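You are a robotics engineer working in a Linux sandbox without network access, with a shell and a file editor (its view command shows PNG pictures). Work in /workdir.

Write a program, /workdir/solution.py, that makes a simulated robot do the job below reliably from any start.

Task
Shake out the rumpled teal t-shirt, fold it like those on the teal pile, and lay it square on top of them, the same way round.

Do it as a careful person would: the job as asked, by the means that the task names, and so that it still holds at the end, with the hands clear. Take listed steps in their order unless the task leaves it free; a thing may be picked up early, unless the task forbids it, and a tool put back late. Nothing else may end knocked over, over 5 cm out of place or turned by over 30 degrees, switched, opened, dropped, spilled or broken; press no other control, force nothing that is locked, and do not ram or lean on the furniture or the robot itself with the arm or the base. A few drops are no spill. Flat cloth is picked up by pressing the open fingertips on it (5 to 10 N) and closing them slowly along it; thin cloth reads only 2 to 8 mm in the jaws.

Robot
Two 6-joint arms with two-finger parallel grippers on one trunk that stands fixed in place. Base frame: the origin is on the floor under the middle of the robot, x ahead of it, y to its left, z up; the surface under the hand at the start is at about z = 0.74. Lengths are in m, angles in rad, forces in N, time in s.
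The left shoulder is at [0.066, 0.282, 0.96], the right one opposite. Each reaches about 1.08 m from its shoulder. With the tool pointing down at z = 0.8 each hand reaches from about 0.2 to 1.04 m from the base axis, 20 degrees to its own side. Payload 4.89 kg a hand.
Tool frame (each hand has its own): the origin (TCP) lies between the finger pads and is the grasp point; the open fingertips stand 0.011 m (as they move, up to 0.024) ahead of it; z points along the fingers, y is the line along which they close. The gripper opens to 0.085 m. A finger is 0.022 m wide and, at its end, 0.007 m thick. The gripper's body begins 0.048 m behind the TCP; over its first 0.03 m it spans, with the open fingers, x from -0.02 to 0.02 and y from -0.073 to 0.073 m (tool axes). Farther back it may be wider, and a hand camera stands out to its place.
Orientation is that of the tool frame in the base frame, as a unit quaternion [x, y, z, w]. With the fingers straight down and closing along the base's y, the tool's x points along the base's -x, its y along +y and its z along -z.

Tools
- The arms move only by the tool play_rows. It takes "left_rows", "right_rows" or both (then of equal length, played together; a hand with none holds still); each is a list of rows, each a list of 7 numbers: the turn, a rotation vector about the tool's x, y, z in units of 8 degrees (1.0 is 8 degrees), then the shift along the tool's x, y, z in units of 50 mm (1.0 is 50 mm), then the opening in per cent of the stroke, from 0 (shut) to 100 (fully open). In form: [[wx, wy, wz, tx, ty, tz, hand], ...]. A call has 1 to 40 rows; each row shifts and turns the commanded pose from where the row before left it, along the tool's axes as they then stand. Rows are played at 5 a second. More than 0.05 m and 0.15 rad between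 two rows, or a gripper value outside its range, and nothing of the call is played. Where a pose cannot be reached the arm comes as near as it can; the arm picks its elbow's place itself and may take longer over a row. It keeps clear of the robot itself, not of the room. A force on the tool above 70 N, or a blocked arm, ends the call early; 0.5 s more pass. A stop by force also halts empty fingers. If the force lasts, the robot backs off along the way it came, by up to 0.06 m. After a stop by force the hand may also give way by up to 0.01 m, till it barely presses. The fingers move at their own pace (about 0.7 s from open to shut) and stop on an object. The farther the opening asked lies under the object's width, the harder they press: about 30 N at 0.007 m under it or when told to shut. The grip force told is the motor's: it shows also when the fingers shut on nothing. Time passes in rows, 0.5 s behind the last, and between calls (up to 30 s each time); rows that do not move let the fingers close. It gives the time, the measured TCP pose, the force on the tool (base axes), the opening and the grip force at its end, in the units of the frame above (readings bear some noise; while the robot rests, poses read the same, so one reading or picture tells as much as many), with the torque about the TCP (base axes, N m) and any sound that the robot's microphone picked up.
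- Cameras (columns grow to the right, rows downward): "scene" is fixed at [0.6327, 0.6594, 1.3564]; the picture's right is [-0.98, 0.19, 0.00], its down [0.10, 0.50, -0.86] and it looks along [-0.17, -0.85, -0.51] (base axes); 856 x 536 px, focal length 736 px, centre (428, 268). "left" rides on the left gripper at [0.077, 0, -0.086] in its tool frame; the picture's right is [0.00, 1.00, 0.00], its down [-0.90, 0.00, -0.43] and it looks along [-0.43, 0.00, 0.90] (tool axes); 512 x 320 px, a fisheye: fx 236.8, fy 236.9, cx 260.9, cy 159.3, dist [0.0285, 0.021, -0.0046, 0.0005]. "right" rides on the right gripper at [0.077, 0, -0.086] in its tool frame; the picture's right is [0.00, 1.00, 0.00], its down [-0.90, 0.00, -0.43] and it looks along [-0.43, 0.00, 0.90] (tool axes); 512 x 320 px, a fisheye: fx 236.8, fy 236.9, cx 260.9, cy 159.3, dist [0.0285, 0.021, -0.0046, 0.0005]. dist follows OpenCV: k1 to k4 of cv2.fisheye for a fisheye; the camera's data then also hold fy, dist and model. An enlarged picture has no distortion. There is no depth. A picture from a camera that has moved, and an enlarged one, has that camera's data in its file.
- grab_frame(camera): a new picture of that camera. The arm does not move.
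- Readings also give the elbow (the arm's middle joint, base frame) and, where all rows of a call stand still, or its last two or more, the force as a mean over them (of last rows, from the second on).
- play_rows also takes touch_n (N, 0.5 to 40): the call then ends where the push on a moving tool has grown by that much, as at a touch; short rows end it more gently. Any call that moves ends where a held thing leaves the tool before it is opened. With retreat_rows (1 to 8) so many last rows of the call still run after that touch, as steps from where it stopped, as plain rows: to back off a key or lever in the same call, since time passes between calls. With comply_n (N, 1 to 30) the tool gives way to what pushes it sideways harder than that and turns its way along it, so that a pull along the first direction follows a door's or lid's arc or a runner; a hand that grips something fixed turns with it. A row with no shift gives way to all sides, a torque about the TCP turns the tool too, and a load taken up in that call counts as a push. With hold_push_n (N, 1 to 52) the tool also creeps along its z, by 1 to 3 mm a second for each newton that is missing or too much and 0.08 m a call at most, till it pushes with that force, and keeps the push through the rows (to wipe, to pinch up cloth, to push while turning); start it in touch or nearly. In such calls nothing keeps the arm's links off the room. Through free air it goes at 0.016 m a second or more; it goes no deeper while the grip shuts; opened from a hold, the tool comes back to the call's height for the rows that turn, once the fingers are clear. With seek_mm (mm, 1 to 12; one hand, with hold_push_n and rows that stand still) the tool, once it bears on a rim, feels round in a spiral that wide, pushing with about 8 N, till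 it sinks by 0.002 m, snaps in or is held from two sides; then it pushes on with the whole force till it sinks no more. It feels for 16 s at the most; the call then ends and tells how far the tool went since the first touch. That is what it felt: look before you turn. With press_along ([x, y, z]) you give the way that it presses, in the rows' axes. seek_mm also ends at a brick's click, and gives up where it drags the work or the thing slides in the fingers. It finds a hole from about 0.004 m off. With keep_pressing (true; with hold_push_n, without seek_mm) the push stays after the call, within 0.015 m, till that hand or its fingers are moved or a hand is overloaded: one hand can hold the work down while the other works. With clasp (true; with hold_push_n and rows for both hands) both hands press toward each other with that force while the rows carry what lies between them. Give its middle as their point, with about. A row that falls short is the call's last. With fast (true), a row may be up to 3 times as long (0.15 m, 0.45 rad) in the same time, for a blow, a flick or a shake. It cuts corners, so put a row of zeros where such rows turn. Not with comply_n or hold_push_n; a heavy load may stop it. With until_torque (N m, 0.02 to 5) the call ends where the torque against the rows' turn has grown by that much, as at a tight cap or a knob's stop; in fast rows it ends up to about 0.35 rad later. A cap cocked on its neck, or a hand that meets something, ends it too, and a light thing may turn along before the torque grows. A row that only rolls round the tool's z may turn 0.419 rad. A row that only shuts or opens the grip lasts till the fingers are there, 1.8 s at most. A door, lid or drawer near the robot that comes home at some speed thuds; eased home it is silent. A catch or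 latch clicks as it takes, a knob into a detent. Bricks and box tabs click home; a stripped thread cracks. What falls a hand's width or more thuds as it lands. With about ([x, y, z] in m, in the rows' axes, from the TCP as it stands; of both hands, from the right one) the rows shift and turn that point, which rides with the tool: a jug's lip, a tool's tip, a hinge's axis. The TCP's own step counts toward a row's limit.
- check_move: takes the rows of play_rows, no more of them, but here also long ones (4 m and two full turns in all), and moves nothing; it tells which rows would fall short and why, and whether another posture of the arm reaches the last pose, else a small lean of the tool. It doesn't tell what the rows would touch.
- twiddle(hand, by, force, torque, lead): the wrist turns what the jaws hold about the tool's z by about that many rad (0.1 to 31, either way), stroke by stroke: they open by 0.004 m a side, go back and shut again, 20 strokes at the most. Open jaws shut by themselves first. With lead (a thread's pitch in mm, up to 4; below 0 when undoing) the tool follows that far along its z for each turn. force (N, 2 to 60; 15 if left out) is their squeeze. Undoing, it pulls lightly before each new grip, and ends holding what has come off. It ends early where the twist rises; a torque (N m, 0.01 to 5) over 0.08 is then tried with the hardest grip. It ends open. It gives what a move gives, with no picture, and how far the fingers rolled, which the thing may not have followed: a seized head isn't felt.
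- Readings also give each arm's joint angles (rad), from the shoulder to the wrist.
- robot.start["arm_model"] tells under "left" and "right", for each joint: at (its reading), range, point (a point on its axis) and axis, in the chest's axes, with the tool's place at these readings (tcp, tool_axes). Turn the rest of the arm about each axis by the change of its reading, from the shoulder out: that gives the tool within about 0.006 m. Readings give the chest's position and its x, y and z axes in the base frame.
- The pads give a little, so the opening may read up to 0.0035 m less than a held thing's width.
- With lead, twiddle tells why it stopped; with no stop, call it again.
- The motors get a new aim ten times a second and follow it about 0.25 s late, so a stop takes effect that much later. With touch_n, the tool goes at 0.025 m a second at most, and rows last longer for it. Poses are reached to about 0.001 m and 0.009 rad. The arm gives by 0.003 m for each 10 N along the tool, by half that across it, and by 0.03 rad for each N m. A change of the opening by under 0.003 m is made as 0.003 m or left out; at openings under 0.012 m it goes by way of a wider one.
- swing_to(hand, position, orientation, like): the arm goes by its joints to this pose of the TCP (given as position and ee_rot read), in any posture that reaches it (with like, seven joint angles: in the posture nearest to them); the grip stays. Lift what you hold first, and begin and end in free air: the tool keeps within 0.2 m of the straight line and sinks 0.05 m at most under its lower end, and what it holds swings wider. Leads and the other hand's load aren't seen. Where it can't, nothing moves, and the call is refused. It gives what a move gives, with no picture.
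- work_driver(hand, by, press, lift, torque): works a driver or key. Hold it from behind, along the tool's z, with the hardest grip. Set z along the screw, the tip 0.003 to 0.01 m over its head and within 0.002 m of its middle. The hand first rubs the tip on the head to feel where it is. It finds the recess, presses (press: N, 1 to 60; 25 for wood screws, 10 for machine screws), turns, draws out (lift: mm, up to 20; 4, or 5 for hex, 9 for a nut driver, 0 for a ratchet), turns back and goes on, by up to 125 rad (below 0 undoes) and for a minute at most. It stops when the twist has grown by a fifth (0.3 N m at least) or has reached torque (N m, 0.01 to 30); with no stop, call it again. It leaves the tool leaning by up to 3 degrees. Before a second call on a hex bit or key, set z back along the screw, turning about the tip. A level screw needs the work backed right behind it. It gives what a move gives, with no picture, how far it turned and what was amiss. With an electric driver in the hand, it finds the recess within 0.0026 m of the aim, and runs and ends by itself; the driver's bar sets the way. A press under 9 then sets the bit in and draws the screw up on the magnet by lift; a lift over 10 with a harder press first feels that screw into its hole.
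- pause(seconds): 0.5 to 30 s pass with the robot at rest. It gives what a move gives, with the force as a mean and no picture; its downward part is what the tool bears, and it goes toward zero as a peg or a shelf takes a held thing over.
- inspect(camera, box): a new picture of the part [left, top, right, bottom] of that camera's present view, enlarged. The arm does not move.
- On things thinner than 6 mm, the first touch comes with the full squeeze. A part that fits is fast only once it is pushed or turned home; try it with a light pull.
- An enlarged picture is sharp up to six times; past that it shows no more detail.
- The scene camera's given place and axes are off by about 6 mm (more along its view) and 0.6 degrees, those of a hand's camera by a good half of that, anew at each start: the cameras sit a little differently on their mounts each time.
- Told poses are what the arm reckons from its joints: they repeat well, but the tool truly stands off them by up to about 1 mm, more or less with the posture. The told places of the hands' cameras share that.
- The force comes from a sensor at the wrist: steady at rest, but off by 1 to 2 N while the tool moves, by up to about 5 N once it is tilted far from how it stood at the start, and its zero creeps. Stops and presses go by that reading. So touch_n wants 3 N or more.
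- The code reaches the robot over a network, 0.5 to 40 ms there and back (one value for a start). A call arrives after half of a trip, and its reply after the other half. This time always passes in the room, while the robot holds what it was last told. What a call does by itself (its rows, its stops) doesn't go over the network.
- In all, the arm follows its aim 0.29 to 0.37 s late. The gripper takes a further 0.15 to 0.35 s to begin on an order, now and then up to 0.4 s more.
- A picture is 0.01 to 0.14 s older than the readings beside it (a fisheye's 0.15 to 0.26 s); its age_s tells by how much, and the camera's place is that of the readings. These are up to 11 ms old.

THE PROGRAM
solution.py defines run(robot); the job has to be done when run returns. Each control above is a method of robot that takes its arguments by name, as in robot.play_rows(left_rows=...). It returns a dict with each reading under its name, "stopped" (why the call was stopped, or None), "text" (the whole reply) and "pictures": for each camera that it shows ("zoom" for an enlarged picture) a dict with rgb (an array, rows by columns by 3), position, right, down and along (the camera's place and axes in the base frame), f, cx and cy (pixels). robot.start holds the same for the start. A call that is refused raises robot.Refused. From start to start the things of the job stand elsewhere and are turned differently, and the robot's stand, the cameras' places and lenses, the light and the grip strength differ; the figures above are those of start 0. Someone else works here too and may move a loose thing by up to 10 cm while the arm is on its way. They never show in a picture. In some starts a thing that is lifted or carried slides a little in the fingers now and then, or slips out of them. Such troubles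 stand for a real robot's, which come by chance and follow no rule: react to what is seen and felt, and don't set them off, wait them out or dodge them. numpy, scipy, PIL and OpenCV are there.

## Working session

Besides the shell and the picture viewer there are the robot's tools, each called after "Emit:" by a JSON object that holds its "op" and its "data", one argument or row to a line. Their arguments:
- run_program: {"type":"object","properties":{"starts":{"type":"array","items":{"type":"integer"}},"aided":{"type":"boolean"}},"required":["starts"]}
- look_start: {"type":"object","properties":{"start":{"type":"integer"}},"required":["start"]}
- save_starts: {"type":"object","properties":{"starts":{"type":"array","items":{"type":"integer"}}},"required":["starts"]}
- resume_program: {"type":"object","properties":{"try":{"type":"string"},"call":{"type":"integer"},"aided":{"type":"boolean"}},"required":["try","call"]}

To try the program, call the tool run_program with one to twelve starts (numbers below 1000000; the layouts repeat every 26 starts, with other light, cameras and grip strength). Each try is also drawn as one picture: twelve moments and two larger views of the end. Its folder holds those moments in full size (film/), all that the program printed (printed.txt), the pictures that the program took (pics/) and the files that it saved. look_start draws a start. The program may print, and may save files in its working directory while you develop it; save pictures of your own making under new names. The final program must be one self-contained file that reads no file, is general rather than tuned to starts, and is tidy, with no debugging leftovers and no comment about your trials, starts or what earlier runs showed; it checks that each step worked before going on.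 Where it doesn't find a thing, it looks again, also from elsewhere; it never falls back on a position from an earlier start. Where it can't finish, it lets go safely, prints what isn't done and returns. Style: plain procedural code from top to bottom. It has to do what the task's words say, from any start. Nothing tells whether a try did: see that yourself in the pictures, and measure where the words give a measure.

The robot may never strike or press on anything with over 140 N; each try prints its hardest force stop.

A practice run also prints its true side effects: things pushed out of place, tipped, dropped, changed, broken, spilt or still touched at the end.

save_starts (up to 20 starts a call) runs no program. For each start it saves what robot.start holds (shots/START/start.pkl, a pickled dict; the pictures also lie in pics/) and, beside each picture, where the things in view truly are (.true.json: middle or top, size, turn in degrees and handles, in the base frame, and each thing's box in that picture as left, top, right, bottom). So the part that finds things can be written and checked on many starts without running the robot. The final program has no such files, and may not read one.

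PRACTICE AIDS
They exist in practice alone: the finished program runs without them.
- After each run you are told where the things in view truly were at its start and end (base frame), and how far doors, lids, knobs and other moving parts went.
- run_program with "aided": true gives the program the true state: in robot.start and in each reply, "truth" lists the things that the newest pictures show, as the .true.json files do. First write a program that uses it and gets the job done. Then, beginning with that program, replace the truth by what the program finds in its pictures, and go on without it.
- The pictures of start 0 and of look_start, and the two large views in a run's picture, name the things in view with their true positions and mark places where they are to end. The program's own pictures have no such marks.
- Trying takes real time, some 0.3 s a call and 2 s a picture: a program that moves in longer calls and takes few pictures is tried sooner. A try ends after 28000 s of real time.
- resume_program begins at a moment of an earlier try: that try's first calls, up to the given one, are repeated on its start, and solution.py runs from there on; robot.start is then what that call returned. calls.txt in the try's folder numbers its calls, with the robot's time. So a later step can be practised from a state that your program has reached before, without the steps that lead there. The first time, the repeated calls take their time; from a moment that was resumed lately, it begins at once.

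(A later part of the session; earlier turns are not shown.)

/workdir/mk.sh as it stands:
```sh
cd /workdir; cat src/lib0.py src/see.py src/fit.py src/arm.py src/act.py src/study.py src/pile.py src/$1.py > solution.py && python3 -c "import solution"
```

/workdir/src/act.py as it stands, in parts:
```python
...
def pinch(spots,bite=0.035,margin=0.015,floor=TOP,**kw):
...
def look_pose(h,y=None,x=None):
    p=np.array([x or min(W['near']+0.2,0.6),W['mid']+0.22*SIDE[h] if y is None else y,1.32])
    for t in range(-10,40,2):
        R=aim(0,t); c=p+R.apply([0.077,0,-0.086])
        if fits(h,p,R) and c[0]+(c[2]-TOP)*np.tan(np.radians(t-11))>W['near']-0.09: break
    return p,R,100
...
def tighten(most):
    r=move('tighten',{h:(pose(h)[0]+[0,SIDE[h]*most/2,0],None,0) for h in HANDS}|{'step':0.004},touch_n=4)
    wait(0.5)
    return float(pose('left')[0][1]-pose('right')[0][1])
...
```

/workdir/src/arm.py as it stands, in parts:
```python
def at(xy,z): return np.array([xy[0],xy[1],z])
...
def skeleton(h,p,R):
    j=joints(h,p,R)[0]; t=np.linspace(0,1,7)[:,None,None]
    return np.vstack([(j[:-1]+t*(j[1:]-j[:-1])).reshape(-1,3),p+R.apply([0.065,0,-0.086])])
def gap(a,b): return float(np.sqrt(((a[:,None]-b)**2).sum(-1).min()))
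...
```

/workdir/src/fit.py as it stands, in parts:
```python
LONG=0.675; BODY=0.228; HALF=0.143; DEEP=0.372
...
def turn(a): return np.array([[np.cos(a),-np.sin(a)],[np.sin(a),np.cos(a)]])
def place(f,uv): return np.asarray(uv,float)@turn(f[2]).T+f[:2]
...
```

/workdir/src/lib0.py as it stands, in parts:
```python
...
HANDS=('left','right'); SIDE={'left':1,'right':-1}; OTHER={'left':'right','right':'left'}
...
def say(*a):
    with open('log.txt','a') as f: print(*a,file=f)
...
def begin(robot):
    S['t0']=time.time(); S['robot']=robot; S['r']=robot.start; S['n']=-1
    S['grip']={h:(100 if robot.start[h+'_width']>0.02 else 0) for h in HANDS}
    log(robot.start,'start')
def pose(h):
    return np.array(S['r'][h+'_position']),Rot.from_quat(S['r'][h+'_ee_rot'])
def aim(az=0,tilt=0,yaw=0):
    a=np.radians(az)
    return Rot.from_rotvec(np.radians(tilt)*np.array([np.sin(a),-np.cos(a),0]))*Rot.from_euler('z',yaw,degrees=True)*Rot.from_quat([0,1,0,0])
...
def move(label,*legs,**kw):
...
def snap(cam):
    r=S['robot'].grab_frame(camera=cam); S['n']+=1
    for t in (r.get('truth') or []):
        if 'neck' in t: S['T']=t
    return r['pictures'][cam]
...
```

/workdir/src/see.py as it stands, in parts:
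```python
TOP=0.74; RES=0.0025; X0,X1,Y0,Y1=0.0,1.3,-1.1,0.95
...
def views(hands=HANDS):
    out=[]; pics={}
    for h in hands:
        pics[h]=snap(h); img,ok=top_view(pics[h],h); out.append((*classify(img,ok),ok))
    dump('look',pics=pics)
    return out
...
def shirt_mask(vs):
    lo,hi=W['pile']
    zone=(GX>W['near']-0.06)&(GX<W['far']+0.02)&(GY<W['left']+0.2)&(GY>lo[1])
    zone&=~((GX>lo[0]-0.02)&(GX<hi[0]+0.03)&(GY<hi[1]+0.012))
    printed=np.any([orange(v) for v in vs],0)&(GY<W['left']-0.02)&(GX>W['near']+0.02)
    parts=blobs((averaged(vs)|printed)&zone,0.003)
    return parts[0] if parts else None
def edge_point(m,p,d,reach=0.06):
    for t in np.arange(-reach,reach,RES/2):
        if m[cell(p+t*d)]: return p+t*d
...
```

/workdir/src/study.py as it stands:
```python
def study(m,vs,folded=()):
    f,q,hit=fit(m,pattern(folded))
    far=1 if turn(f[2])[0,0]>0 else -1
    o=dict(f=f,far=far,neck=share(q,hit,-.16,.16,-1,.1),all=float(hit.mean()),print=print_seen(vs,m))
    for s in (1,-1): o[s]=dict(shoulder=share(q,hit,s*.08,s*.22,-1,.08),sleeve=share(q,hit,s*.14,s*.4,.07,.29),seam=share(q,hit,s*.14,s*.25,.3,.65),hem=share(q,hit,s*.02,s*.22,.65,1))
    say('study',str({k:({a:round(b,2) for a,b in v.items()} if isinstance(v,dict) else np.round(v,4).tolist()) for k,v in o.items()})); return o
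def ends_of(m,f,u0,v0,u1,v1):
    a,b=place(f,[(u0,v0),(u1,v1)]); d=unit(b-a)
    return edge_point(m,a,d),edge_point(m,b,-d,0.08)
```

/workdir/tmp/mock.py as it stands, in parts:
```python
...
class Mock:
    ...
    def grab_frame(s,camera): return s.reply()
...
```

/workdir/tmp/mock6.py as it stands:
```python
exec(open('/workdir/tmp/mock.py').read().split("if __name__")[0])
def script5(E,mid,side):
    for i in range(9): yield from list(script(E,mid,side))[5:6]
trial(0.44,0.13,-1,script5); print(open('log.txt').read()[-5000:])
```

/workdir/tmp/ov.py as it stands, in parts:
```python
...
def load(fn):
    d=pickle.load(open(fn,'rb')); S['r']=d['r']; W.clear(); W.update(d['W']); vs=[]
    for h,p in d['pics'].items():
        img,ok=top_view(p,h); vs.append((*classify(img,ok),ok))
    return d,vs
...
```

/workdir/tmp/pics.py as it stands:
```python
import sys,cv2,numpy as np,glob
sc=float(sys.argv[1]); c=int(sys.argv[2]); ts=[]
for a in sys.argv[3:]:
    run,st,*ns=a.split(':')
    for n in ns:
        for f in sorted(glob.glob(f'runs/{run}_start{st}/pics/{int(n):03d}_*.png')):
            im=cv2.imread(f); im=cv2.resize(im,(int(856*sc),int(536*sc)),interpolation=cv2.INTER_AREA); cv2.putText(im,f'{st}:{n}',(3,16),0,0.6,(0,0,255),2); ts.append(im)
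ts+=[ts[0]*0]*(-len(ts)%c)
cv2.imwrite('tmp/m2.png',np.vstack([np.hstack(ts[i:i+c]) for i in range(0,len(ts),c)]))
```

```bash
cd /workdir; grep -v '^      T' runs/015_start13/log.txt | cut -c1-200; python3 tmp/sheet.py 015 1: 1.6; python3 tmp/pics.py 0.6 3 015:13:$(ls runs/015_start13/pics | grep scene.png | cut -c1-3 | tr '\n' ':' | sed 's/:$//')
```

```text
  0 start t=133.6 R0 | l [0.497, 0.201, 1.321] F[-0.1, -0.2, -0.7] w0.0847 g0.1 | r [0.499, -0.238, 1.318] F[0.1, -0.1, 0.4] w0.0851 g0.1
study {'f': [0.4712, 0.3319, 3.2498], 'far': -1, 'neck': 0.8876, 'all': 0.8913, 'print': 0.0, 1: {'shoulder': 0.91, 'sleeve': 0.93, 'seam': 0.92, 'hem': 0.92}, -1: {'shoulder': 0.76, 'sleeve': 0.94, '
pinch {'left': (array([0.355, 0.3  ]), array([-174.,    0.,  180.])), 'right': (array([0.596, 0.313]), array([-174.,    0.,  180.]))}
  3 above[6] t=136.9 R7 | l [0.355, 0.292, 0.832] F[0.3, -0.2, 0.2] w0.0467 g0.1 | r [0.595, 0.303, 0.831] F[0.5, -0.2, -0.2] w0.0471 g0.1
  4 pinch[10] t=140.3 R46 | l [0.359, 0.274, 0.768] F[1.5, 3.0, 10.9] w0.0032 g23.0 | r [0.598, 0.287, 0.768] F[-0.6, 1.7, 7.5] w0.0025 g22.1
  5 over[21] t=145.4 R118 | l [0.427, -0.395, 0.781] F[0.7, 2.0, 1.3] w0.0029 g22.8 | r [0.672, -0.356, 0.785] F[-1.3, 0.6, 0.3] w0.0025 g23.1
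  7 open[7] t=147.8 R149 | l [0.429, -0.425, 0.794] F[0.3, 0.2, -0.4] w0.026 g0.1 | r [0.677, -0.396, 0.829] F[-0.6, -0.3, 0.0] w0.0256 g0.1
      > left hand out of reach, approached as far as the arm can: row 6 (row 6: joint 3 at its end (1 is at the shoulder); short by 0.032 m and 0.0 rad)
  8 look[6] t=151.3 R158 | l [0.5, 0.201, 1.318] F[1.0, -0.2, -1.1] w0.0851 g0.1 | r [0.5, -0.241, 1.321] F[0.2, 0.0, -0.1] w0.0851 g0.1
pinch {'left': (array([ 0.696, -0.318]), array([ 96.,  20., 180.])), 'right': (array([ 0.391, -0.351]), array([ 96.,   0., 180.]))}
 12 above[6] t=153.6 R164 | l [0.684, -0.311, 0.831] F[1.9, 0.0, 0.1] w0.0452 g0.1 | r [0.399, -0.35, 0.832] F[-0.1, -0.4, 0.2] w0.0452 g0.0
 13 pinch[10] t=157.3 R207 | l [0.672, -0.312, 0.772] F[4.2, 0.3, 9.4] w0.0021 g22.7 | r [0.417, -0.349, 0.77] F[-3.6, 0.1, 18.7] w0.0065 g14.6
 14 lift[21] t=161.9 R276 STOP stopped in row 19 (left hand): the held thing left the tool; the commanded pose is now the | l [0.542, 0.071, 1.037] F[-1.0, -1.0, -1.9] w0.0 g16.9 | r [0.474, -0.178, 1
 16 lay[14] t=166.4 R344 | l [0.77, 0.132, 0.785] F[0.7, 0.0, -0.4] w0.0 g16.8 | r [0.769, -0.13, 0.784] F[0.4, -0.5, 1.3] w0.0044 g23.1
 18 open[7] t=169.0 R375 | l [0.77, 0.182, 0.865] F[0.3, 0.4, -1.2] w0.034 g0.0 | r [0.77, -0.181, 0.865] F[0.3, -0.1, -0.7] w0.0344 g0.0
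 19 look[4] t=171.1 R386 | l [0.499, 0.202, 1.321] F[1.0, -0.6, -1.0] w0.0851 g0.1 | r [0.499, -0.238, 1.321] F[0.2, -0.2, 0.1] w0.0847 g0.1
```

View /workdir/tmp/m1.png

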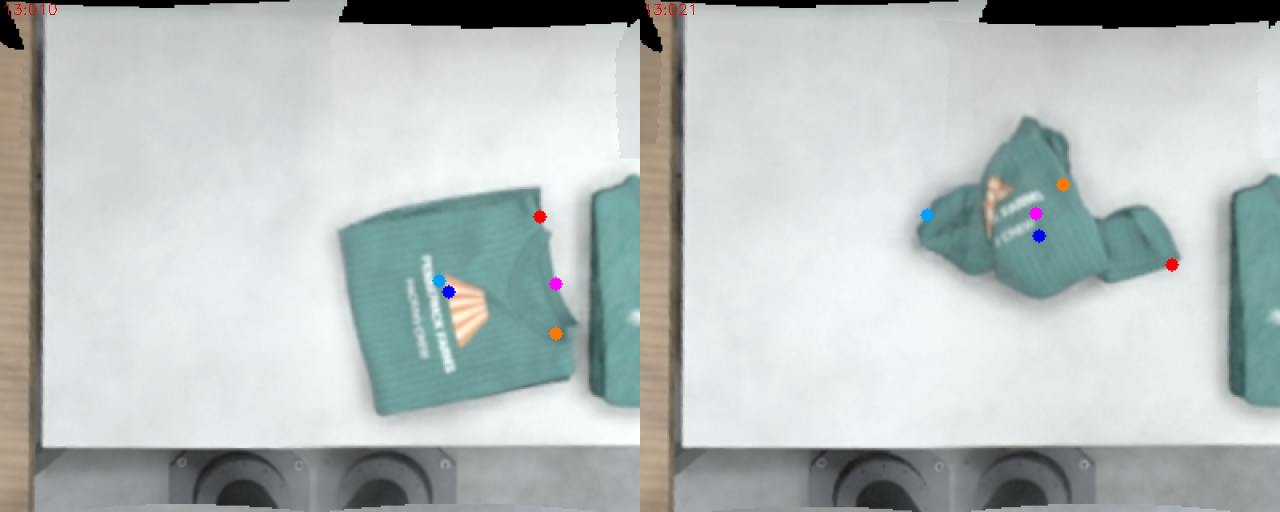

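View /workdir/tmp/m2.png

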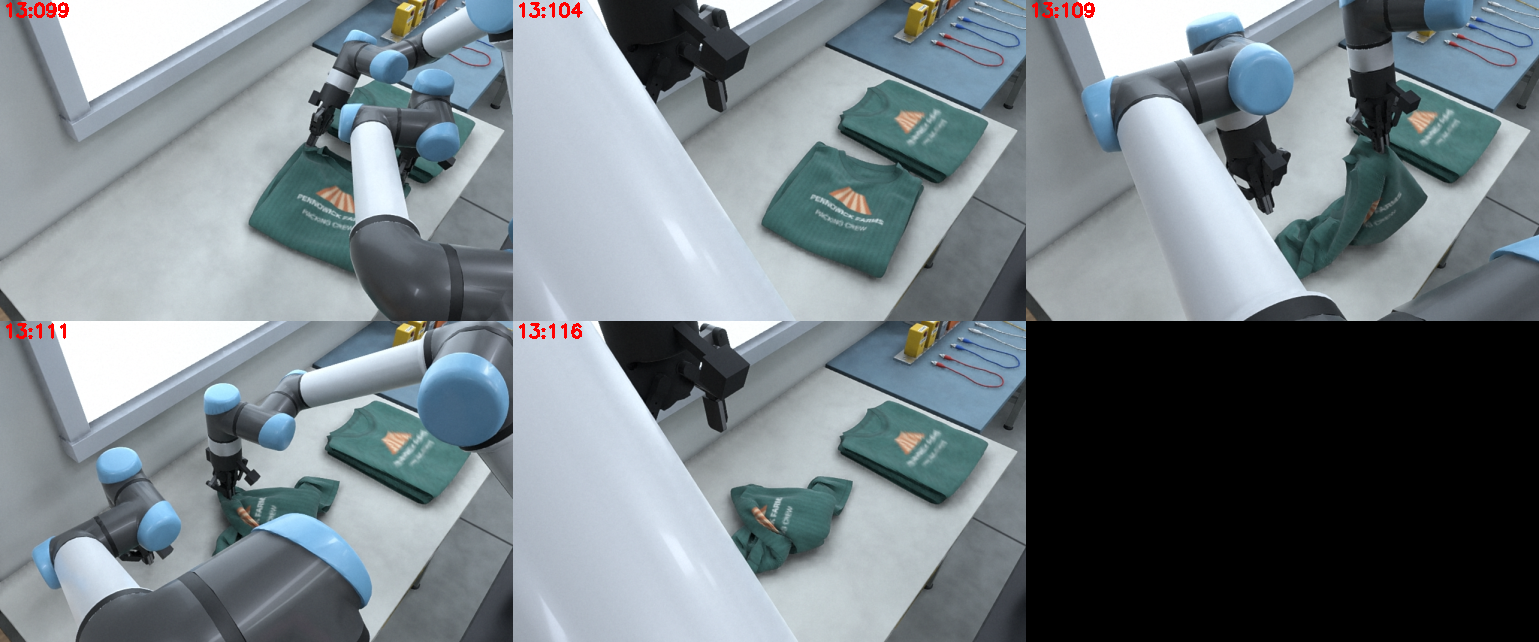

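```bash
cd /workdir; cat > src/pile.py <<'EOF'
def heading(a): return np.array([np.cos(a),np.sin(a)])
def beside(h,f,s,clear,lift=0,along=0):
    a=np.degrees(f[2]); R=aim(a-90*s,6,a-90); z=R.apply([0,0,1])
    return at(f[:2]+s*heading(f[2]+np.pi/2)*(HALF+clear+0.011)+along*heading(f[2]),TOP+0.004+lift)-0.011*z,R,100
def astride(f,clear,lift=0,**kw): return dict({h:beside(h,f,SIDE[h],clear,lift,0.025*SIDE[h]) for h in HANDS},**kw)
def push_pile(f,y):
    s=-np.sign(y-f[1]); h='right'; g=np.array([f[0],y,0])
    def leg(f,clear,lift=0,**kw): return dict({h:beside(h,f,s,clear,lift)},**kw)
    move('beside',leg(f,0.03,0.12),fast=True)
    move('push',leg(f,0.03,n=4),leg(f,0,n=3),leg(g,0,step=0.02))
    move('free',leg(g,0.02,n=2),leg(g,0.03,0.12))
    return g
def turn_pile(f,g):
    move('beside',astride(f,0.03,0.12),fast=True)
    move('down',astride(f,0.03,n=4),astride(f,0.006,n=3))
    for c in np.arange(0.004,-0.01,-0.0015):
        r=move('clamp',astride(f,c,n=1))
        if min(np.linalg.norm(r[h+'_wrist_force'][:2]) for h in HANDS)>5: break
    say('clear',c)
    for part in np.linspace(0,1,19)[1:].reshape(3,-1):
        r=move('turn',*[astride(f+(g-f)*k,c) for k in part])
        if r['stopped']: raise SystemExit
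    move('free',astride(g,0.02,n=2),astride(g,0.03,0.12))
    return g
EOF
cat > src/e6.py <<'EOF'
def run(robot):
    begin(robot); W.update(near=0.44,far=1.14,mid=0.13,left=0.55,pile=(np.array([0.3625,-0.7425]),np.array([0.715,-0.445])))
    def tell():
        snap('scene'); r=robot.grab_frame(camera='right')
        for t in (r.get('truth') or []):
            if 'neck' not in t and 'shirt' in t['name']: say('   ',t)
    home=np.array([0.698,-0.431,0]); f=push_pile(home,-0.31)
    move('look',{'right':look_pose('right',f[1])},fast=True); views(['right']); tell()
    g=turn_pile(f,np.array([0.63,-0.29,np.pi/2]))
    move('look',{'left':look_pose('left'),'right':look_pose('right',f[1])},fast=True); views(); tell()
    turn_pile(g,f)
    move('look',{'left':look_pose('left'),'right':look_pose('right',f[1])},fast=True); views(['right']); tell()
    push_pile(f,home[1])
    move('look',{'right':look_pose('right',home[1])},fast=True); views(['right']); tell()
EOF
sh mk.sh e6; python3 tmp/mock6.py | cut -c1-350 | head -1
```

```text
0.44 0.13 -1 t 52 calls 46 left 5 []
```

Emit:
{"op": "run_program", "data": {
  "starts": [6],
  "aided": true
}}

```text
start 6: the program ran to its end; ended at 59 s after 47 calls; force stops 0; side effects: none; picture: runs/016_start6/film.png
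truly, at the start (base frame, m): teal t-shirt middle [0.651, 0.057, 0.785], its own corners (two of the hem, then the upper outer ends) [[0.651, 0.045, 0.795], [0.732, 0.086, 0.741], [0.676, 0.047, 0.741], [0.623, 0.179, 0.741]], the middle of its top edge [0.647, 0.095, 0.744], 13% lying open; folded teal t-shirt middle [0.691, -0.434, 0.769], turned -89.0 degrees; folded teal t-shirt middle [0.708, -0.429, 0.749], turned -91.0 degrees
truly, at the end (base frame, m): teal t-shirt middle [0.651, 0.057, 0.785], its own corners (two of the hem, then the upper outer ends) [[0.651, 0.045, 0.795], [0.732, 0.086, 0.741], [0.676, 0.047, 0.741], [0.623, 0.179, 0.741]], the middle of its top edge [0.647, 0.095, 0.744], 13% lying open
```

```bash
cd /workdir; grep -v '^      T' runs/016_start6/log.txt | cut -c1-220; python3 tmp/pics.py 0.6 3 016:6:$(ls runs/016_start6/pics | grep scene.png | cut -c1-3 | tail -n +2| tr '\n' ':' | sed 's/:$//')
```

```text
  0 start t=0.0 R0 | l [0.596, 0.434, 1.023] F[0.0, 0.0, 0.0] w0.0852 g0.1 | r [0.592, -0.198, 1.108] F[0.0, 0.0, 0.0] w0.0852 g0.0
  1 beside[4] t=2.4 R3 | l [0.596, 0.434, 1.023] F[0.7, 0.7, 0.2] w0.0852 g0.0 | r [0.7, -0.614, 0.876] F[-0.5, 0.3, -0.6] w0.0852 g0.1
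  2 push[14] t=6.0 R8 | l [0.596, 0.434, 1.023] F[0.6, -0.2, 0.3] w0.0852 g0.0 | r [0.698, -0.465, 0.755] F[-0.2, -1.5, 2.0] w0.0852 g0.5
  3 free[5] t=8.6 R15 | l [0.596, 0.434, 1.024] F[0.6, -0.1, 0.3] w0.0852 g0.0 | r [0.697, -0.497, 0.874] F[-0.1, 0.1, -0.4] w0.0852 g0.1
  4 look[4] t=10.2 R19 | l [0.596, 0.435, 1.023] F[0.3, -0.1, 0.3] w0.0852 g0.0 | r [0.602, -0.308, 1.32] F[0.1, 0.7, -0.4] w0.0852 g0.1
  7 beside[5] t=12.3 R25 | l [0.722, -0.126, 0.875] F[1.1, 0.0, 0.1] w0.0852 g0.0 | r [0.672, -0.495, 0.875] F[0.1, 0.3, 0.0] w0.0852 g0.0
  8 down[7] t=14.4 R28 | l [0.724, -0.148, 0.755] F[0.8, -0.3, 0.2] w0.0852 g0.1 | r [0.674, -0.471, 0.754] F[0.3, 0.3, -0.4] w0.0852 g0.2
  9 clamp[1] t=15.7 R29 | l [0.723, -0.152, 0.755] F[1.1, 0.1, 0.7] w0.0852 g0.0 | r [0.673, -0.469, 0.756] F[-0.2, 0.2, -0.3] w0.0852 g0.1
 10 clamp[1] t=16.6 R31 | l [0.723, -0.152, 0.755] F[1.0, 0.0, 0.0] w0.0852 g0.2 | r [0.673, -0.467, 0.755] F[-0.3, 0.0, 0.1] w0.0852 g0.1
 11 clamp[1] t=17.5 R32 | l [0.724, -0.154, 0.755] F[0.9, 0.6, 0.6] w0.0852 g0.1 | r [0.674, -0.467, 0.755] F[0.3, 0.2, -0.6] w0.0852 g0.1
 12 clamp[1] t=18.4 R33 | l [0.723, -0.155, 0.755] F[0.3, 0.8, 0.2] w0.0852 g0.0 | r [0.673, -0.465, 0.755] F[-0.5, -0.8, -0.2] w0.0852 g0.0
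 13 clamp[1] t=19.3 R36 | l [0.724, -0.156, 0.755] F[1.5, 3.4, 0.0] w0.0852 g0.1 | r [0.672, -0.464, 0.754] F[-1.0, -3.7, -0.4] w0.0852 g0.1
 14 clamp[1] t=20.2 R37 | l [0.724, -0.156, 0.754] F[2.6, 7.1, 0.8] w0.0852 g0.3 | r [0.672, -0.464, 0.755] F[-2.0, -8.0, -0.5] w0.0852 g0.1
clear -0.0034999999999999996
 15 turn[6] t=22.1 R45 | l [0.62, -0.158, 0.754] F[-2.0, 12.2, 0.3] w0.0852 g0.4 | r [0.732, -0.448, 0.756] F[3.0, -11.3, -1.5] w0.0852 g0.0
 16 turn[6] t=24.0 R52 | l [0.53, -0.199, 0.754] F[-9.6, 8.6, -0.6] w0.0852 g0.0 | r [0.773, -0.393, 0.756] F[9.6, -8.6, -1.6] w0.0855 g0.0
 17 turn[6] t=25.9 R55 | l [0.475, -0.267, 0.756] F[-14.5, 3.5, -0.9] w0.0852 g0.1 | r [0.782, -0.313, 0.756] F[15.6, -2.5, -1.4] w0.0855 g0.1
 18 free[5] t=27.6 R57 | l [0.45, -0.265, 0.862] F[0.0, -0.4, -0.1] w0.0852 g0.1 | r [0.811, -0.313, 0.873] F[0.1, 0.1, -0.7] w0.0852 g0.1
      > left hand out of reach, approached as far as the arm can: row 5 (row 5: the arm would meet the other arm; short by 0.015 m and 0.0 rad)
 19 look[6] t=29.8 R60 | l [0.601, 0.351, 1.318] F[-0.3, -0.6, 0.5] w0.0852 g0.1 | r [0.602, -0.31, 1.321] F[0.3, 0.0, 0.2] w0.0852 g0.0
 23 beside[6] t=31.9 R67 | l [0.446, -0.264, 0.874] F[0.2, -0.4, 0.1] w0.0852 g0.1 | r [0.803, -0.315, 0.897] F[0.1, -0.8, -0.9] w0.0852 g0.1
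      > right hand out of reach, approached as far as the arm can: row 6 (row 6: the arm would meet the other arm; short by 0.025 m and 0.0 rad)
 24 down[7] t=34.0 R70 | l [0.469, -0.267, 0.755] F[0.9, -0.4, -0.2] w0.0852 g0.0 | r [0.792, -0.315, 0.755] F[0.1, 0.3, -0.1] w0.0852 g0.0
 25 clamp[1] t=34.9 R71 | l [0.47, -0.264, 0.755] F[0.2, -0.2, -0.1] w0.0852 g0.1 | r [0.789, -0.315, 0.755] F[0.7, 0.3, -0.8] w0.0852 g0.1
 26 clamp[1] t=35.8 R72 | l [0.472, -0.265, 0.755] F[0.2, 0.0, 0.3] w0.0852 g0.1 | r [0.788, -0.315, 0.755] F[0.0, 0.3, -0.4] w0.0852 g0.0
 27 clamp[1] t=36.7 R74 | l [0.474, -0.266, 0.755] F[0.3, 0.1, -0.2] w0.0852 g0.0 | r [0.786, -0.316, 0.756] F[0.7, 0.1, -0.5] w0.0852 g0.0
 28 clamp[1] t=37.6 R75 | l [0.475, -0.265, 0.755] F[0.1, -0.1, 0.2] w0.0852 g0.1 | r [0.785, -0.315, 0.754] F[0.7, -0.1, -0.6] w0.0852 g0.1
 29 clamp[1] t=38.5 R77 | l [0.476, -0.264, 0.755] F[-3.1, 0.0, 0.9] w0.0852 g0.3 | r [0.784, -0.315, 0.755] F[3.5, 0.1, -1.4] w0.0852 g0.0
 30 clamp[1] t=39.5 R78 | l [0.476, -0.265, 0.755] F[-8.7, 0.5, 1.2] w0.0852 g0.1 | r [0.784, -0.316, 0.756] F[9.0, -1.3, -1.6] w0.0852 g0.0
clear -0.0034999999999999996
 31 turn[6] t=41.4 R81 | l [0.533, -0.199, 0.754] F[-13.9, 8.8, 3.4] w0.0852 g0.9 | r [0.773, -0.396, 0.755] F[12.5, -8.1, -1.1] w0.0852 g0.0
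 32 turn[6] t=43.3 R85 | l [0.624, -0.157, 0.755] F[-8.1, 13.8, -0.4] w0.0852 g0.3 | r [0.73, -0.45, 0.755] F[8.4, -14.7, -1.7] w0.0855 g0.2
 33 turn[6] t=45.3 R92 | l [0.726, -0.157, 0.757] F[-0.6, 16.0, -0.8] w0.0852 g0.5 | r [0.671, -0.464, 0.755] F[0.6, -16.5, -0.4] w0.0852 g0.2
 34 free[5] t=47.0 R93 | l [0.721, -0.13, 0.876] F[0.2, -0.7, 0.4] w0.0852 g0.0 | r [0.673, -0.49, 0.874] F[0.0, 0.4, -0.5] w0.0852 g0.0
 35 look[5] t=49.6 R97 | l [0.599, 0.349, 1.32] F[0.6, -0.2, 0.3] w0.0852 g0.0 | r [0.601, -0.312, 1.321] F[0.2, 0.4, -0.9] w0.0852 g0.1
 38 beside[4] t=51.3 R102 | l [0.599, 0.35, 1.321] F[0.0, 0.0, 0.8] w0.0852 g0.1 | r [0.697, -0.124, 0.876] F[0.6, 0.8, -0.5] w0.0852 g0.1
 39 push[14] t=55.7 R113 | l [0.6, 0.35, 1.32] F[0.1, -0.1, 0.2] w0.0852 g0.2 | r [0.7, -0.275, 0.753] F[0.2, -0.1, -0.7] w0.0852 g0.1
 40 free[5] t=57.4 R116 | l [0.6, 0.35, 1.32] F[0.1, -0.4, 0.3] w0.0852 g0.1 | r [0.698, -0.247, 0.875] F[0.3, -0.5, -0.2] w0.0852 g0.0
 41 look[4] t=59.0 R117 | l [0.6, 0.349, 1.321] F[0.6, -0.5, 0.0] w0.0852 g0.0 | r [0.602, -0.432, 1.319] F[0.0, 0.3, -0.5] w0.0852 g0.0
```

View /workdir/tmp/m2.png

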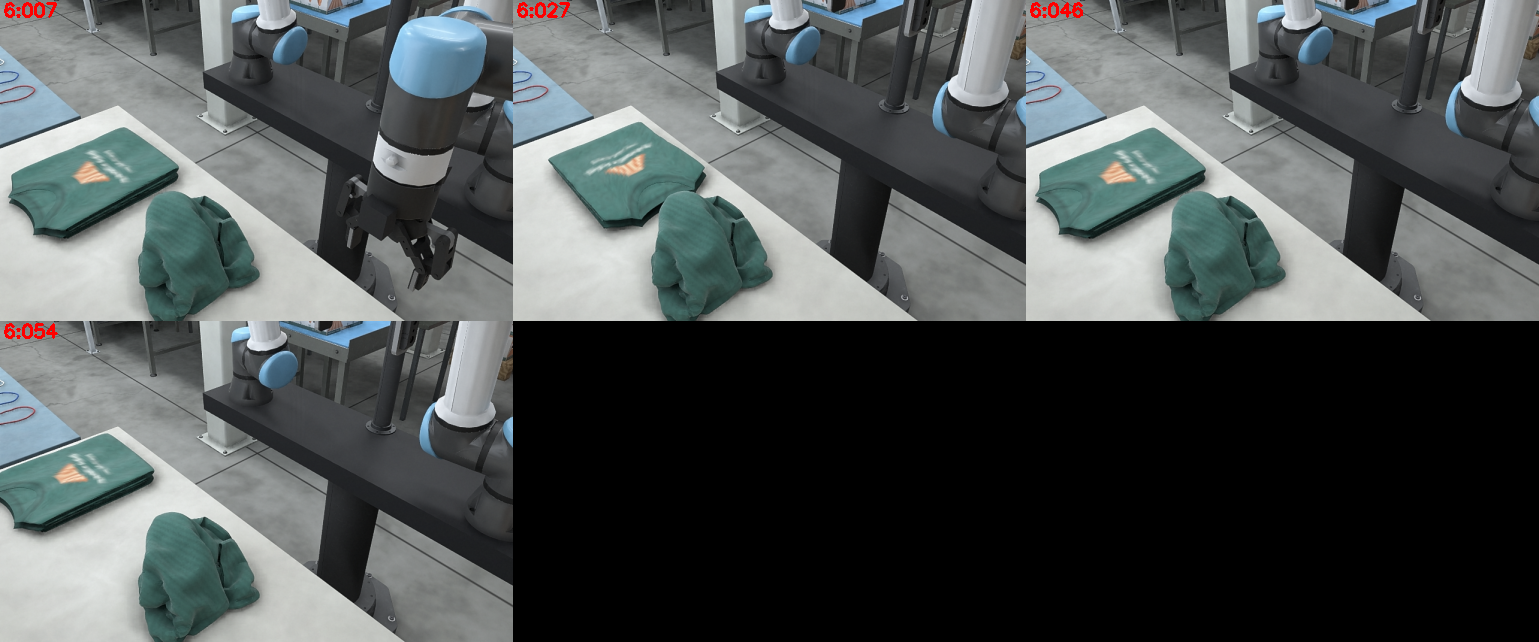

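```bash
cd /workdir; python3 tmp/sheet.py 009 1: 0.62; python3 - <<'EOF'
for n in ('lib0','see','fit','arm','act','pile'): exec(open(f'src/{n}.py').read())
f=np.array([0.63,-0.29,np.pi/2])
for c,l in ((0,0),(0.03,0),(0.027,0.09),(0.03,0.105),(0.03,0.12)):
    e=astride(f,c,l); print(c,l,gap(*[skeleton(h,*e[h][:2]) for h in HANDS]))
a,b=[skeleton(h,*e[h][:2]) for h in HANDS]; d=np.linalg.norm(a[:,None]-b,axis=-1); i,j=np.unravel_index(d.argmin(),d.shape); print(i%6,i//6,j%6,j//6,a[i],b[j])
EOF
```

```text
0 0 0.21150320451533344
0.03 0 0.17954019996921083
0.027 0.09 0.15111027928477816
0.03 0.105 0.14056488509246856
0.03 0.12 0.13415084584732434
1 2 5 1 [ 0.39922609 -0.23866922  1.11347746] [ 0.3200175  -0.29559973  1.20557179]
```

View /workdir/tmp/m1.png

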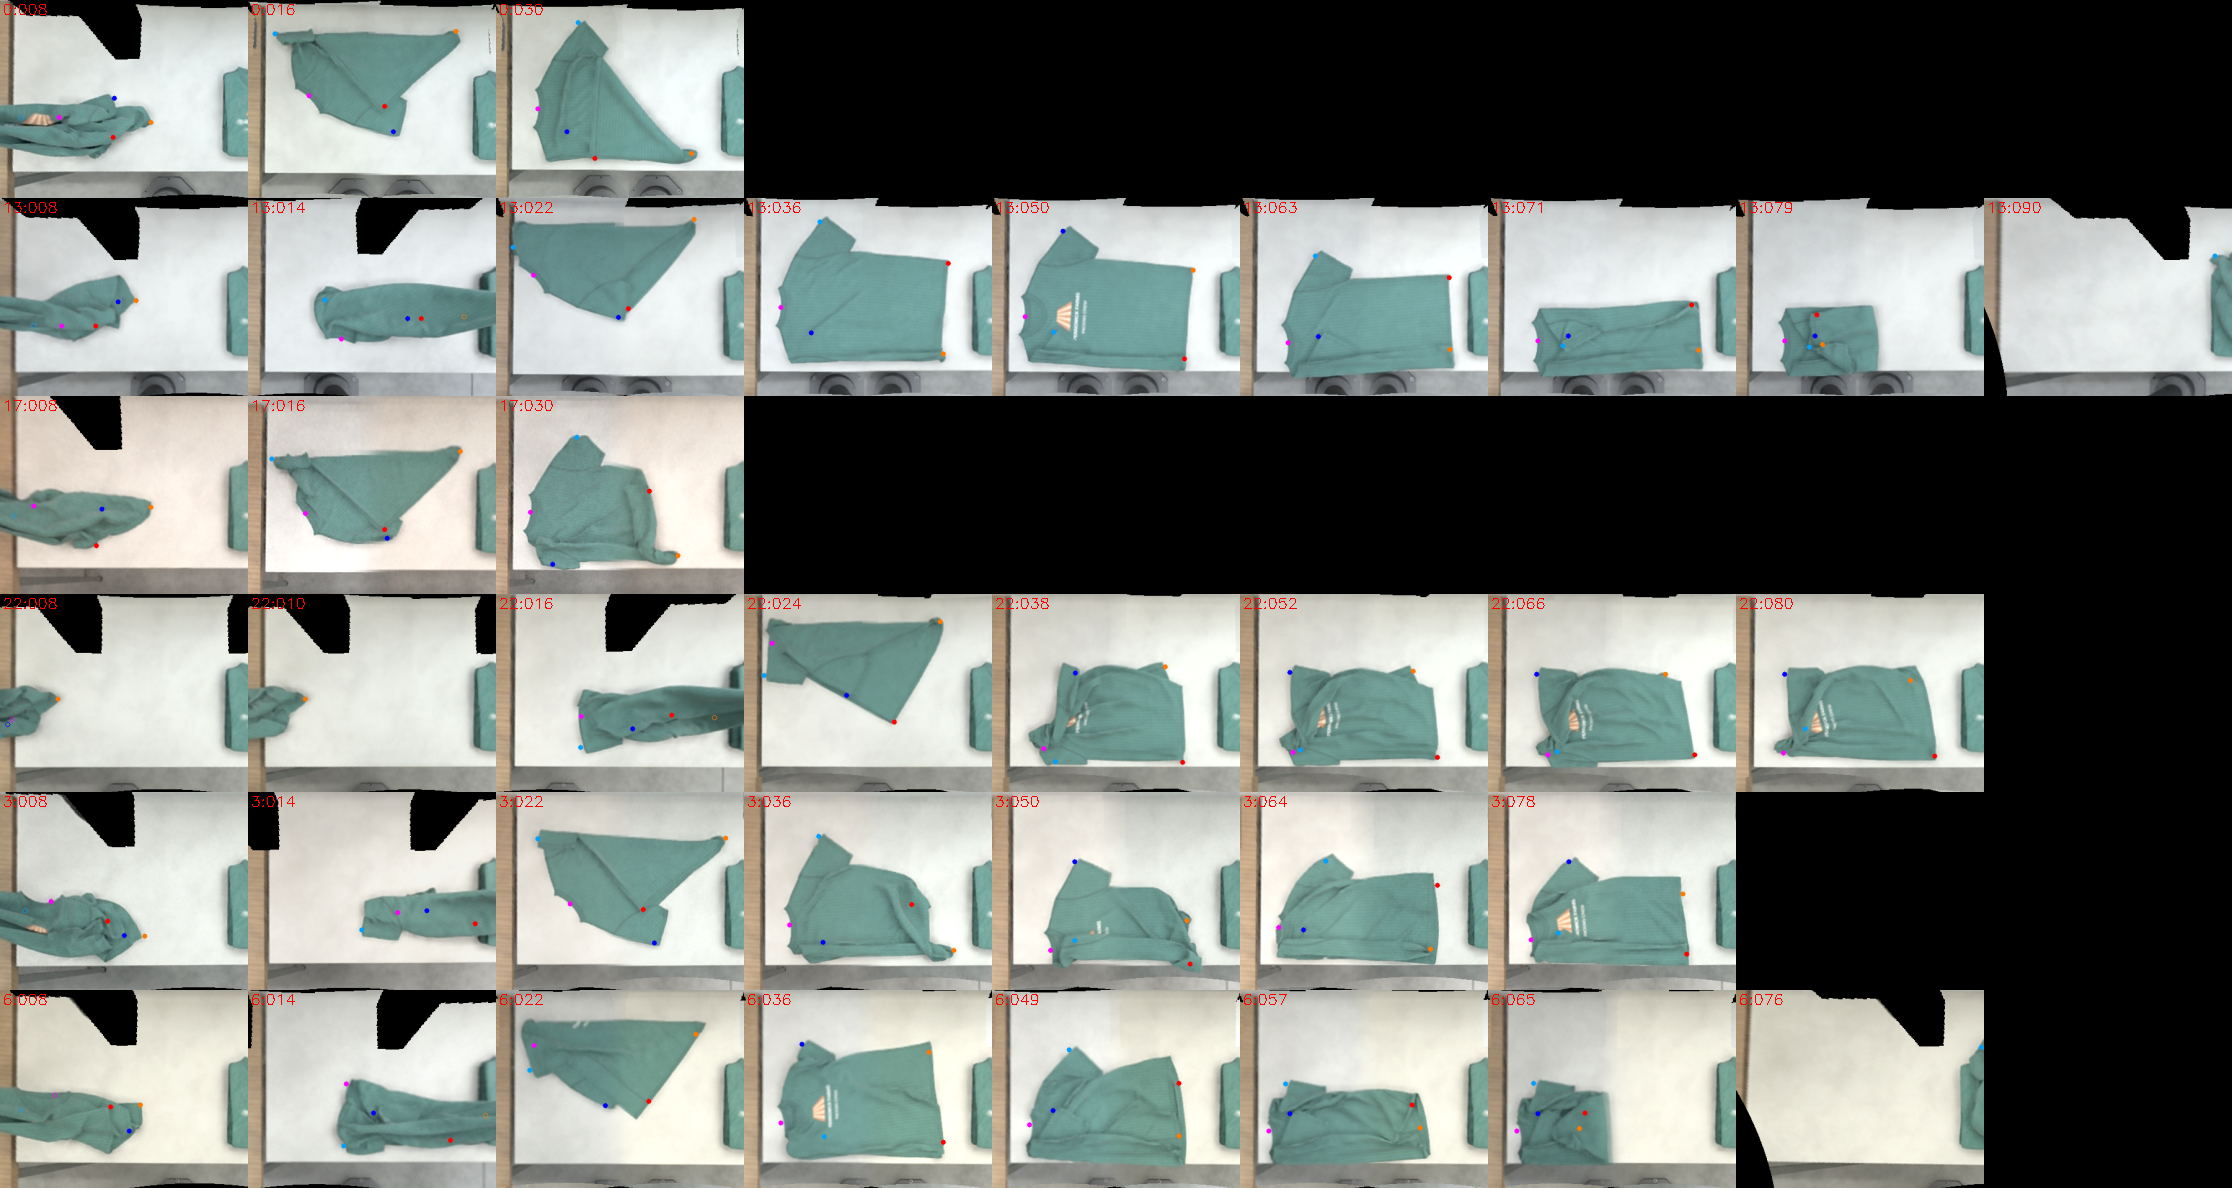

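```bash
cd /workdir; grep -h '^tip' runs/009_*/log.txt runs/008_*/log.txt | cut -c1-90; python3 - <<'EOF'
import json,glob
for s in (0,3,6,17):
  for f in sorted(glob.glob(f'/workdir/shots/{s}/pics/*left.true.json')):
    t=json.load(open(f)); t=t if isinstance(t,list) else t.get('things',t)
    print(s,[(k['name'],k.get('centre'),k.get('foot_top_z')) for k in t][:8])
EOF
cat > src/e8.py <<'EOF'
def run(robot):
    begin(robot)
    W.update({'pile':(np.array([0.3625,-0.7425]),np.array([0.715,-0.445])),'near':0.2975,'left':0.4075,'right':-0.445,'mid':-0.019,'far':0.9975})
    vs=views(); m=shirt_mask(vs)
    o=max((study(m,vs,(s,)) for s in (1,-1)),key=lambda o:o['all']); f=o['f']; s=o['far']
    across,down=s*turn(f[2])[:,0],turn(f[2])[:,1]
    a=edge_point(m,place(f,(s*0.143,0.03)),down)+0.018*down; b=edge_point(m,place(f,(s*0.143,LONG)),-down)-0.016*down
    got=pinch({'left':(a,across),'right':(b,across)},bite=0.02,margin=0.02,yaws={'left':-90,'right':90})
    move('up',{h:(pose(h)[0]+[0,0,0.2],None,0) for h in HANDS})
    tighten(0.03)
    snap('scene'); snap('right'); snap('left')
EOF
sh mk.sh e8
```

```text
tip [ 0.5875 -0.0375] run 0.4864081105409326 size 0.6739981105409325
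tip [ 0.58 -0.06] run 0.42748629217788964 size 0.6144262921778897
tip [0.56 0.21] run 0.6099601708308502 size 0.7976151708308502
tip [ 0.78   -0.0775] run 0.5299159650359669 size 0.7184159650359669
tip [0.715  0.0925] run 0.39534008144887106 size 0.4927100814488711
tip [ 0.7  -0.01] run 0.5512862414390549 size 0.739916241439055
tip [0.6025 0.1225] run 0.44972109134440225 size 0.6378310913444023
tip [0.6475 0.225 ] run 0.6164522528144413 size 0.8050822528144412
tip [0.6075 0.05  ] run 0.4535099227139357 size 0.6427249227139357
tip [0.6    0.2575] run 0.5944841124874573 size 0.7825941124874574
tip [0.6025 0.1025] run 0.4785235835358587 size 0.5755035835358587
tip [0.5575 0.2775] run 0.588302456224687 size 0.7764124562246871
tip [ 0.605 -0.05 ] run 0.42462833160306207 size 0.612348331603062
tip [0.585  0.2025] run 0.6026229086252861 size 0.7898229086252861
tip [ 0.75   -0.0725] run 0.5241210737987932 size 0.7134010737987933
tip [0.705 0.07 ] run 0.41734400678576916 size 0.5151040067857692
tip [0.69  0.035] run 0.592248469816512 size 0.7803584698165121
tip [0.65   0.1125] run 0.45919295508533226 size 0.6487329550853324
tip [0.805  0.2125] run 0.6151413821228416 size 0.8022763821228417
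tip [0.625  0.0275] run 0.4722028060060636 size 0.6617428060060637
0 [('teal t-shirt', [0.628, -0.004, 0.785], None)]
3 [('teal t-shirt', [0.716, 0.117, 0.785], None)]
6 [('teal t-shirt', [0.651, 0.057, 0.785], None), ('folded teal t-shirt', [0.691, -0.434, 0.769], [0.76, 0.779]), ('folded teal t-shirt', [0.708, -0.429, 0.749], [0.736, 0.762])]
17 [('teal t-shirt', [0.723, -0.039, 0.785], None)]
```

Emit:
{"op": "resume_program", "data": {
  "try": "009_start13",
  "call": 61,
  "aided": true
}}

```text
start 13: the program ran to its end; ended at 128 s after 10 calls; force stops 0; side effects: crew tee is still touched; picture: runs/017_start13/film.png
truly, at the start (base frame, m): teal t-shirt middle [0.525, -0.085, 0.785], its own corners (two of the hem, then the upper outer ends) [[0.528, -0.097, 0.795], [0.602, -0.045, 0.741], [0.551, -0.091, 0.741], [0.482, 0.033, 0.741]], the middle of its top edge [0.517, -0.047, 0.744], 13% lying open; folded teal t-shirt middle [0.541, -0.584, 0.769], turned -89.0 degrees; folded teal t-shirt middle [0.558, -0.579, 0.749], turned -91.0 degrees
truly, at the end (base frame, m): teal t-shirt middle [0.556, -0.008, 0.823], its own corners (two of the hem, then the upper outer ends) [[0.631, -0.373, 0.888], [0.545, -0.355, 0.758], [0.554, 0.172, 0.836], [0.582, 0.166, 0.761]], the middle of its top edge [0.537, 0.301, 0.82], 30% lying open; folded teal t-shirt middle [0.541, -0.584, 0.769], turned -89.0 degrees; folded teal t-shirt middle [0.558, -0.579, 0.749], turned -91.0 degrees
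```

```bash
cd /workdir; grep -v '^      T' runs/017_start13/log.txt | cut -c1-220; python3 tmp/pics.py 0.8 2 017:13:$(ls runs/017_start13/pics | grep png | cut -c1-3 | tail -n 3| tr '\n' ':' | sed 's/:$//')
```

```text
  0 start t=117.7 R0 | l [0.497, 0.203, 1.321] F[-0.7, -0.2, -0.5] w0.0851 g0.1 | r [0.497, -0.24, 1.32] F[0.1, -0.4, 0.0] w0.0851 g0.1
study {'f': [0.4112, 0.2976, 3.213], 'far': -1, 'neck': 0.6849, 'all': 0.6946, 'print': 0.0, 1: {'shoulder': 0.3, 'sleeve': 0.0, 'seam': 0.44, 'hem': 0.9}, -1: {'shoulder': 0.94, 'sleeve': 0.79, 'seam': 0.91, 'hem': 0.94
study {'f': [0.5116, 0.3014, 3.1854], 'far': -1, 'neck': 0.2277, 'all': 0.4576, 'print': 0.0, 1: {'shoulder': 0.23, 'sleeve': 0.0, 'seam': 0.45, 'hem': 0.89}, -1: {'shoulder': 0.03, 'sleeve': 0.09, 'seam': 0.99, 'hem': 0
pinch {'left': (array([0.557, 0.257]), array([  94.,    0., -180.])), 'right': (array([ 0.601, -0.352]), array([ -86.,    0., -180.]))}
  3 above[4] t=120.0 R6 | l [0.556, 0.256, 0.832] F[0.9, 0.1, 0.6] w0.0401 g0.1 | r [0.6, -0.35, 0.833] F[0.4, -0.2, 0.6] w0.0405 g0.1
  4 pinch[10] t=123.5 R37 | l [0.573, 0.259, 0.766] F[-1.2, 0.3, 5.6] w0.0036 g23.0 | r [0.617, -0.351, 0.767] F[-1.9, -0.7, 5.7] w0.0036 g22.1
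  5 up[5] t=125.1 R56 | l [0.575, 0.259, 0.964] F[0.1, -0.2, -1.0] w0.0036 g22.8 | r [0.618, -0.35, 0.964] F[0.1, 0.7, -0.4] w0.0036 g22.7
  6 tighten[4] t=126.5 R69 | l [0.575, 0.273, 0.964] F[0.7, -2.4, -0.4] w0.0036 g23.0 | r [0.618, -0.365, 0.964] F[-0.3, 3.0, -0.8] w0.0036 g23.0
  7 pause t=127.5 R77 | l [0.575, 0.273, 0.964] F[0.4, -2.4, -0.5] w0.0036 g23.0 | r [0.618, -0.365, 0.964] F[-0.4, 2.8, -0.6] w0.0036 g22.6
```

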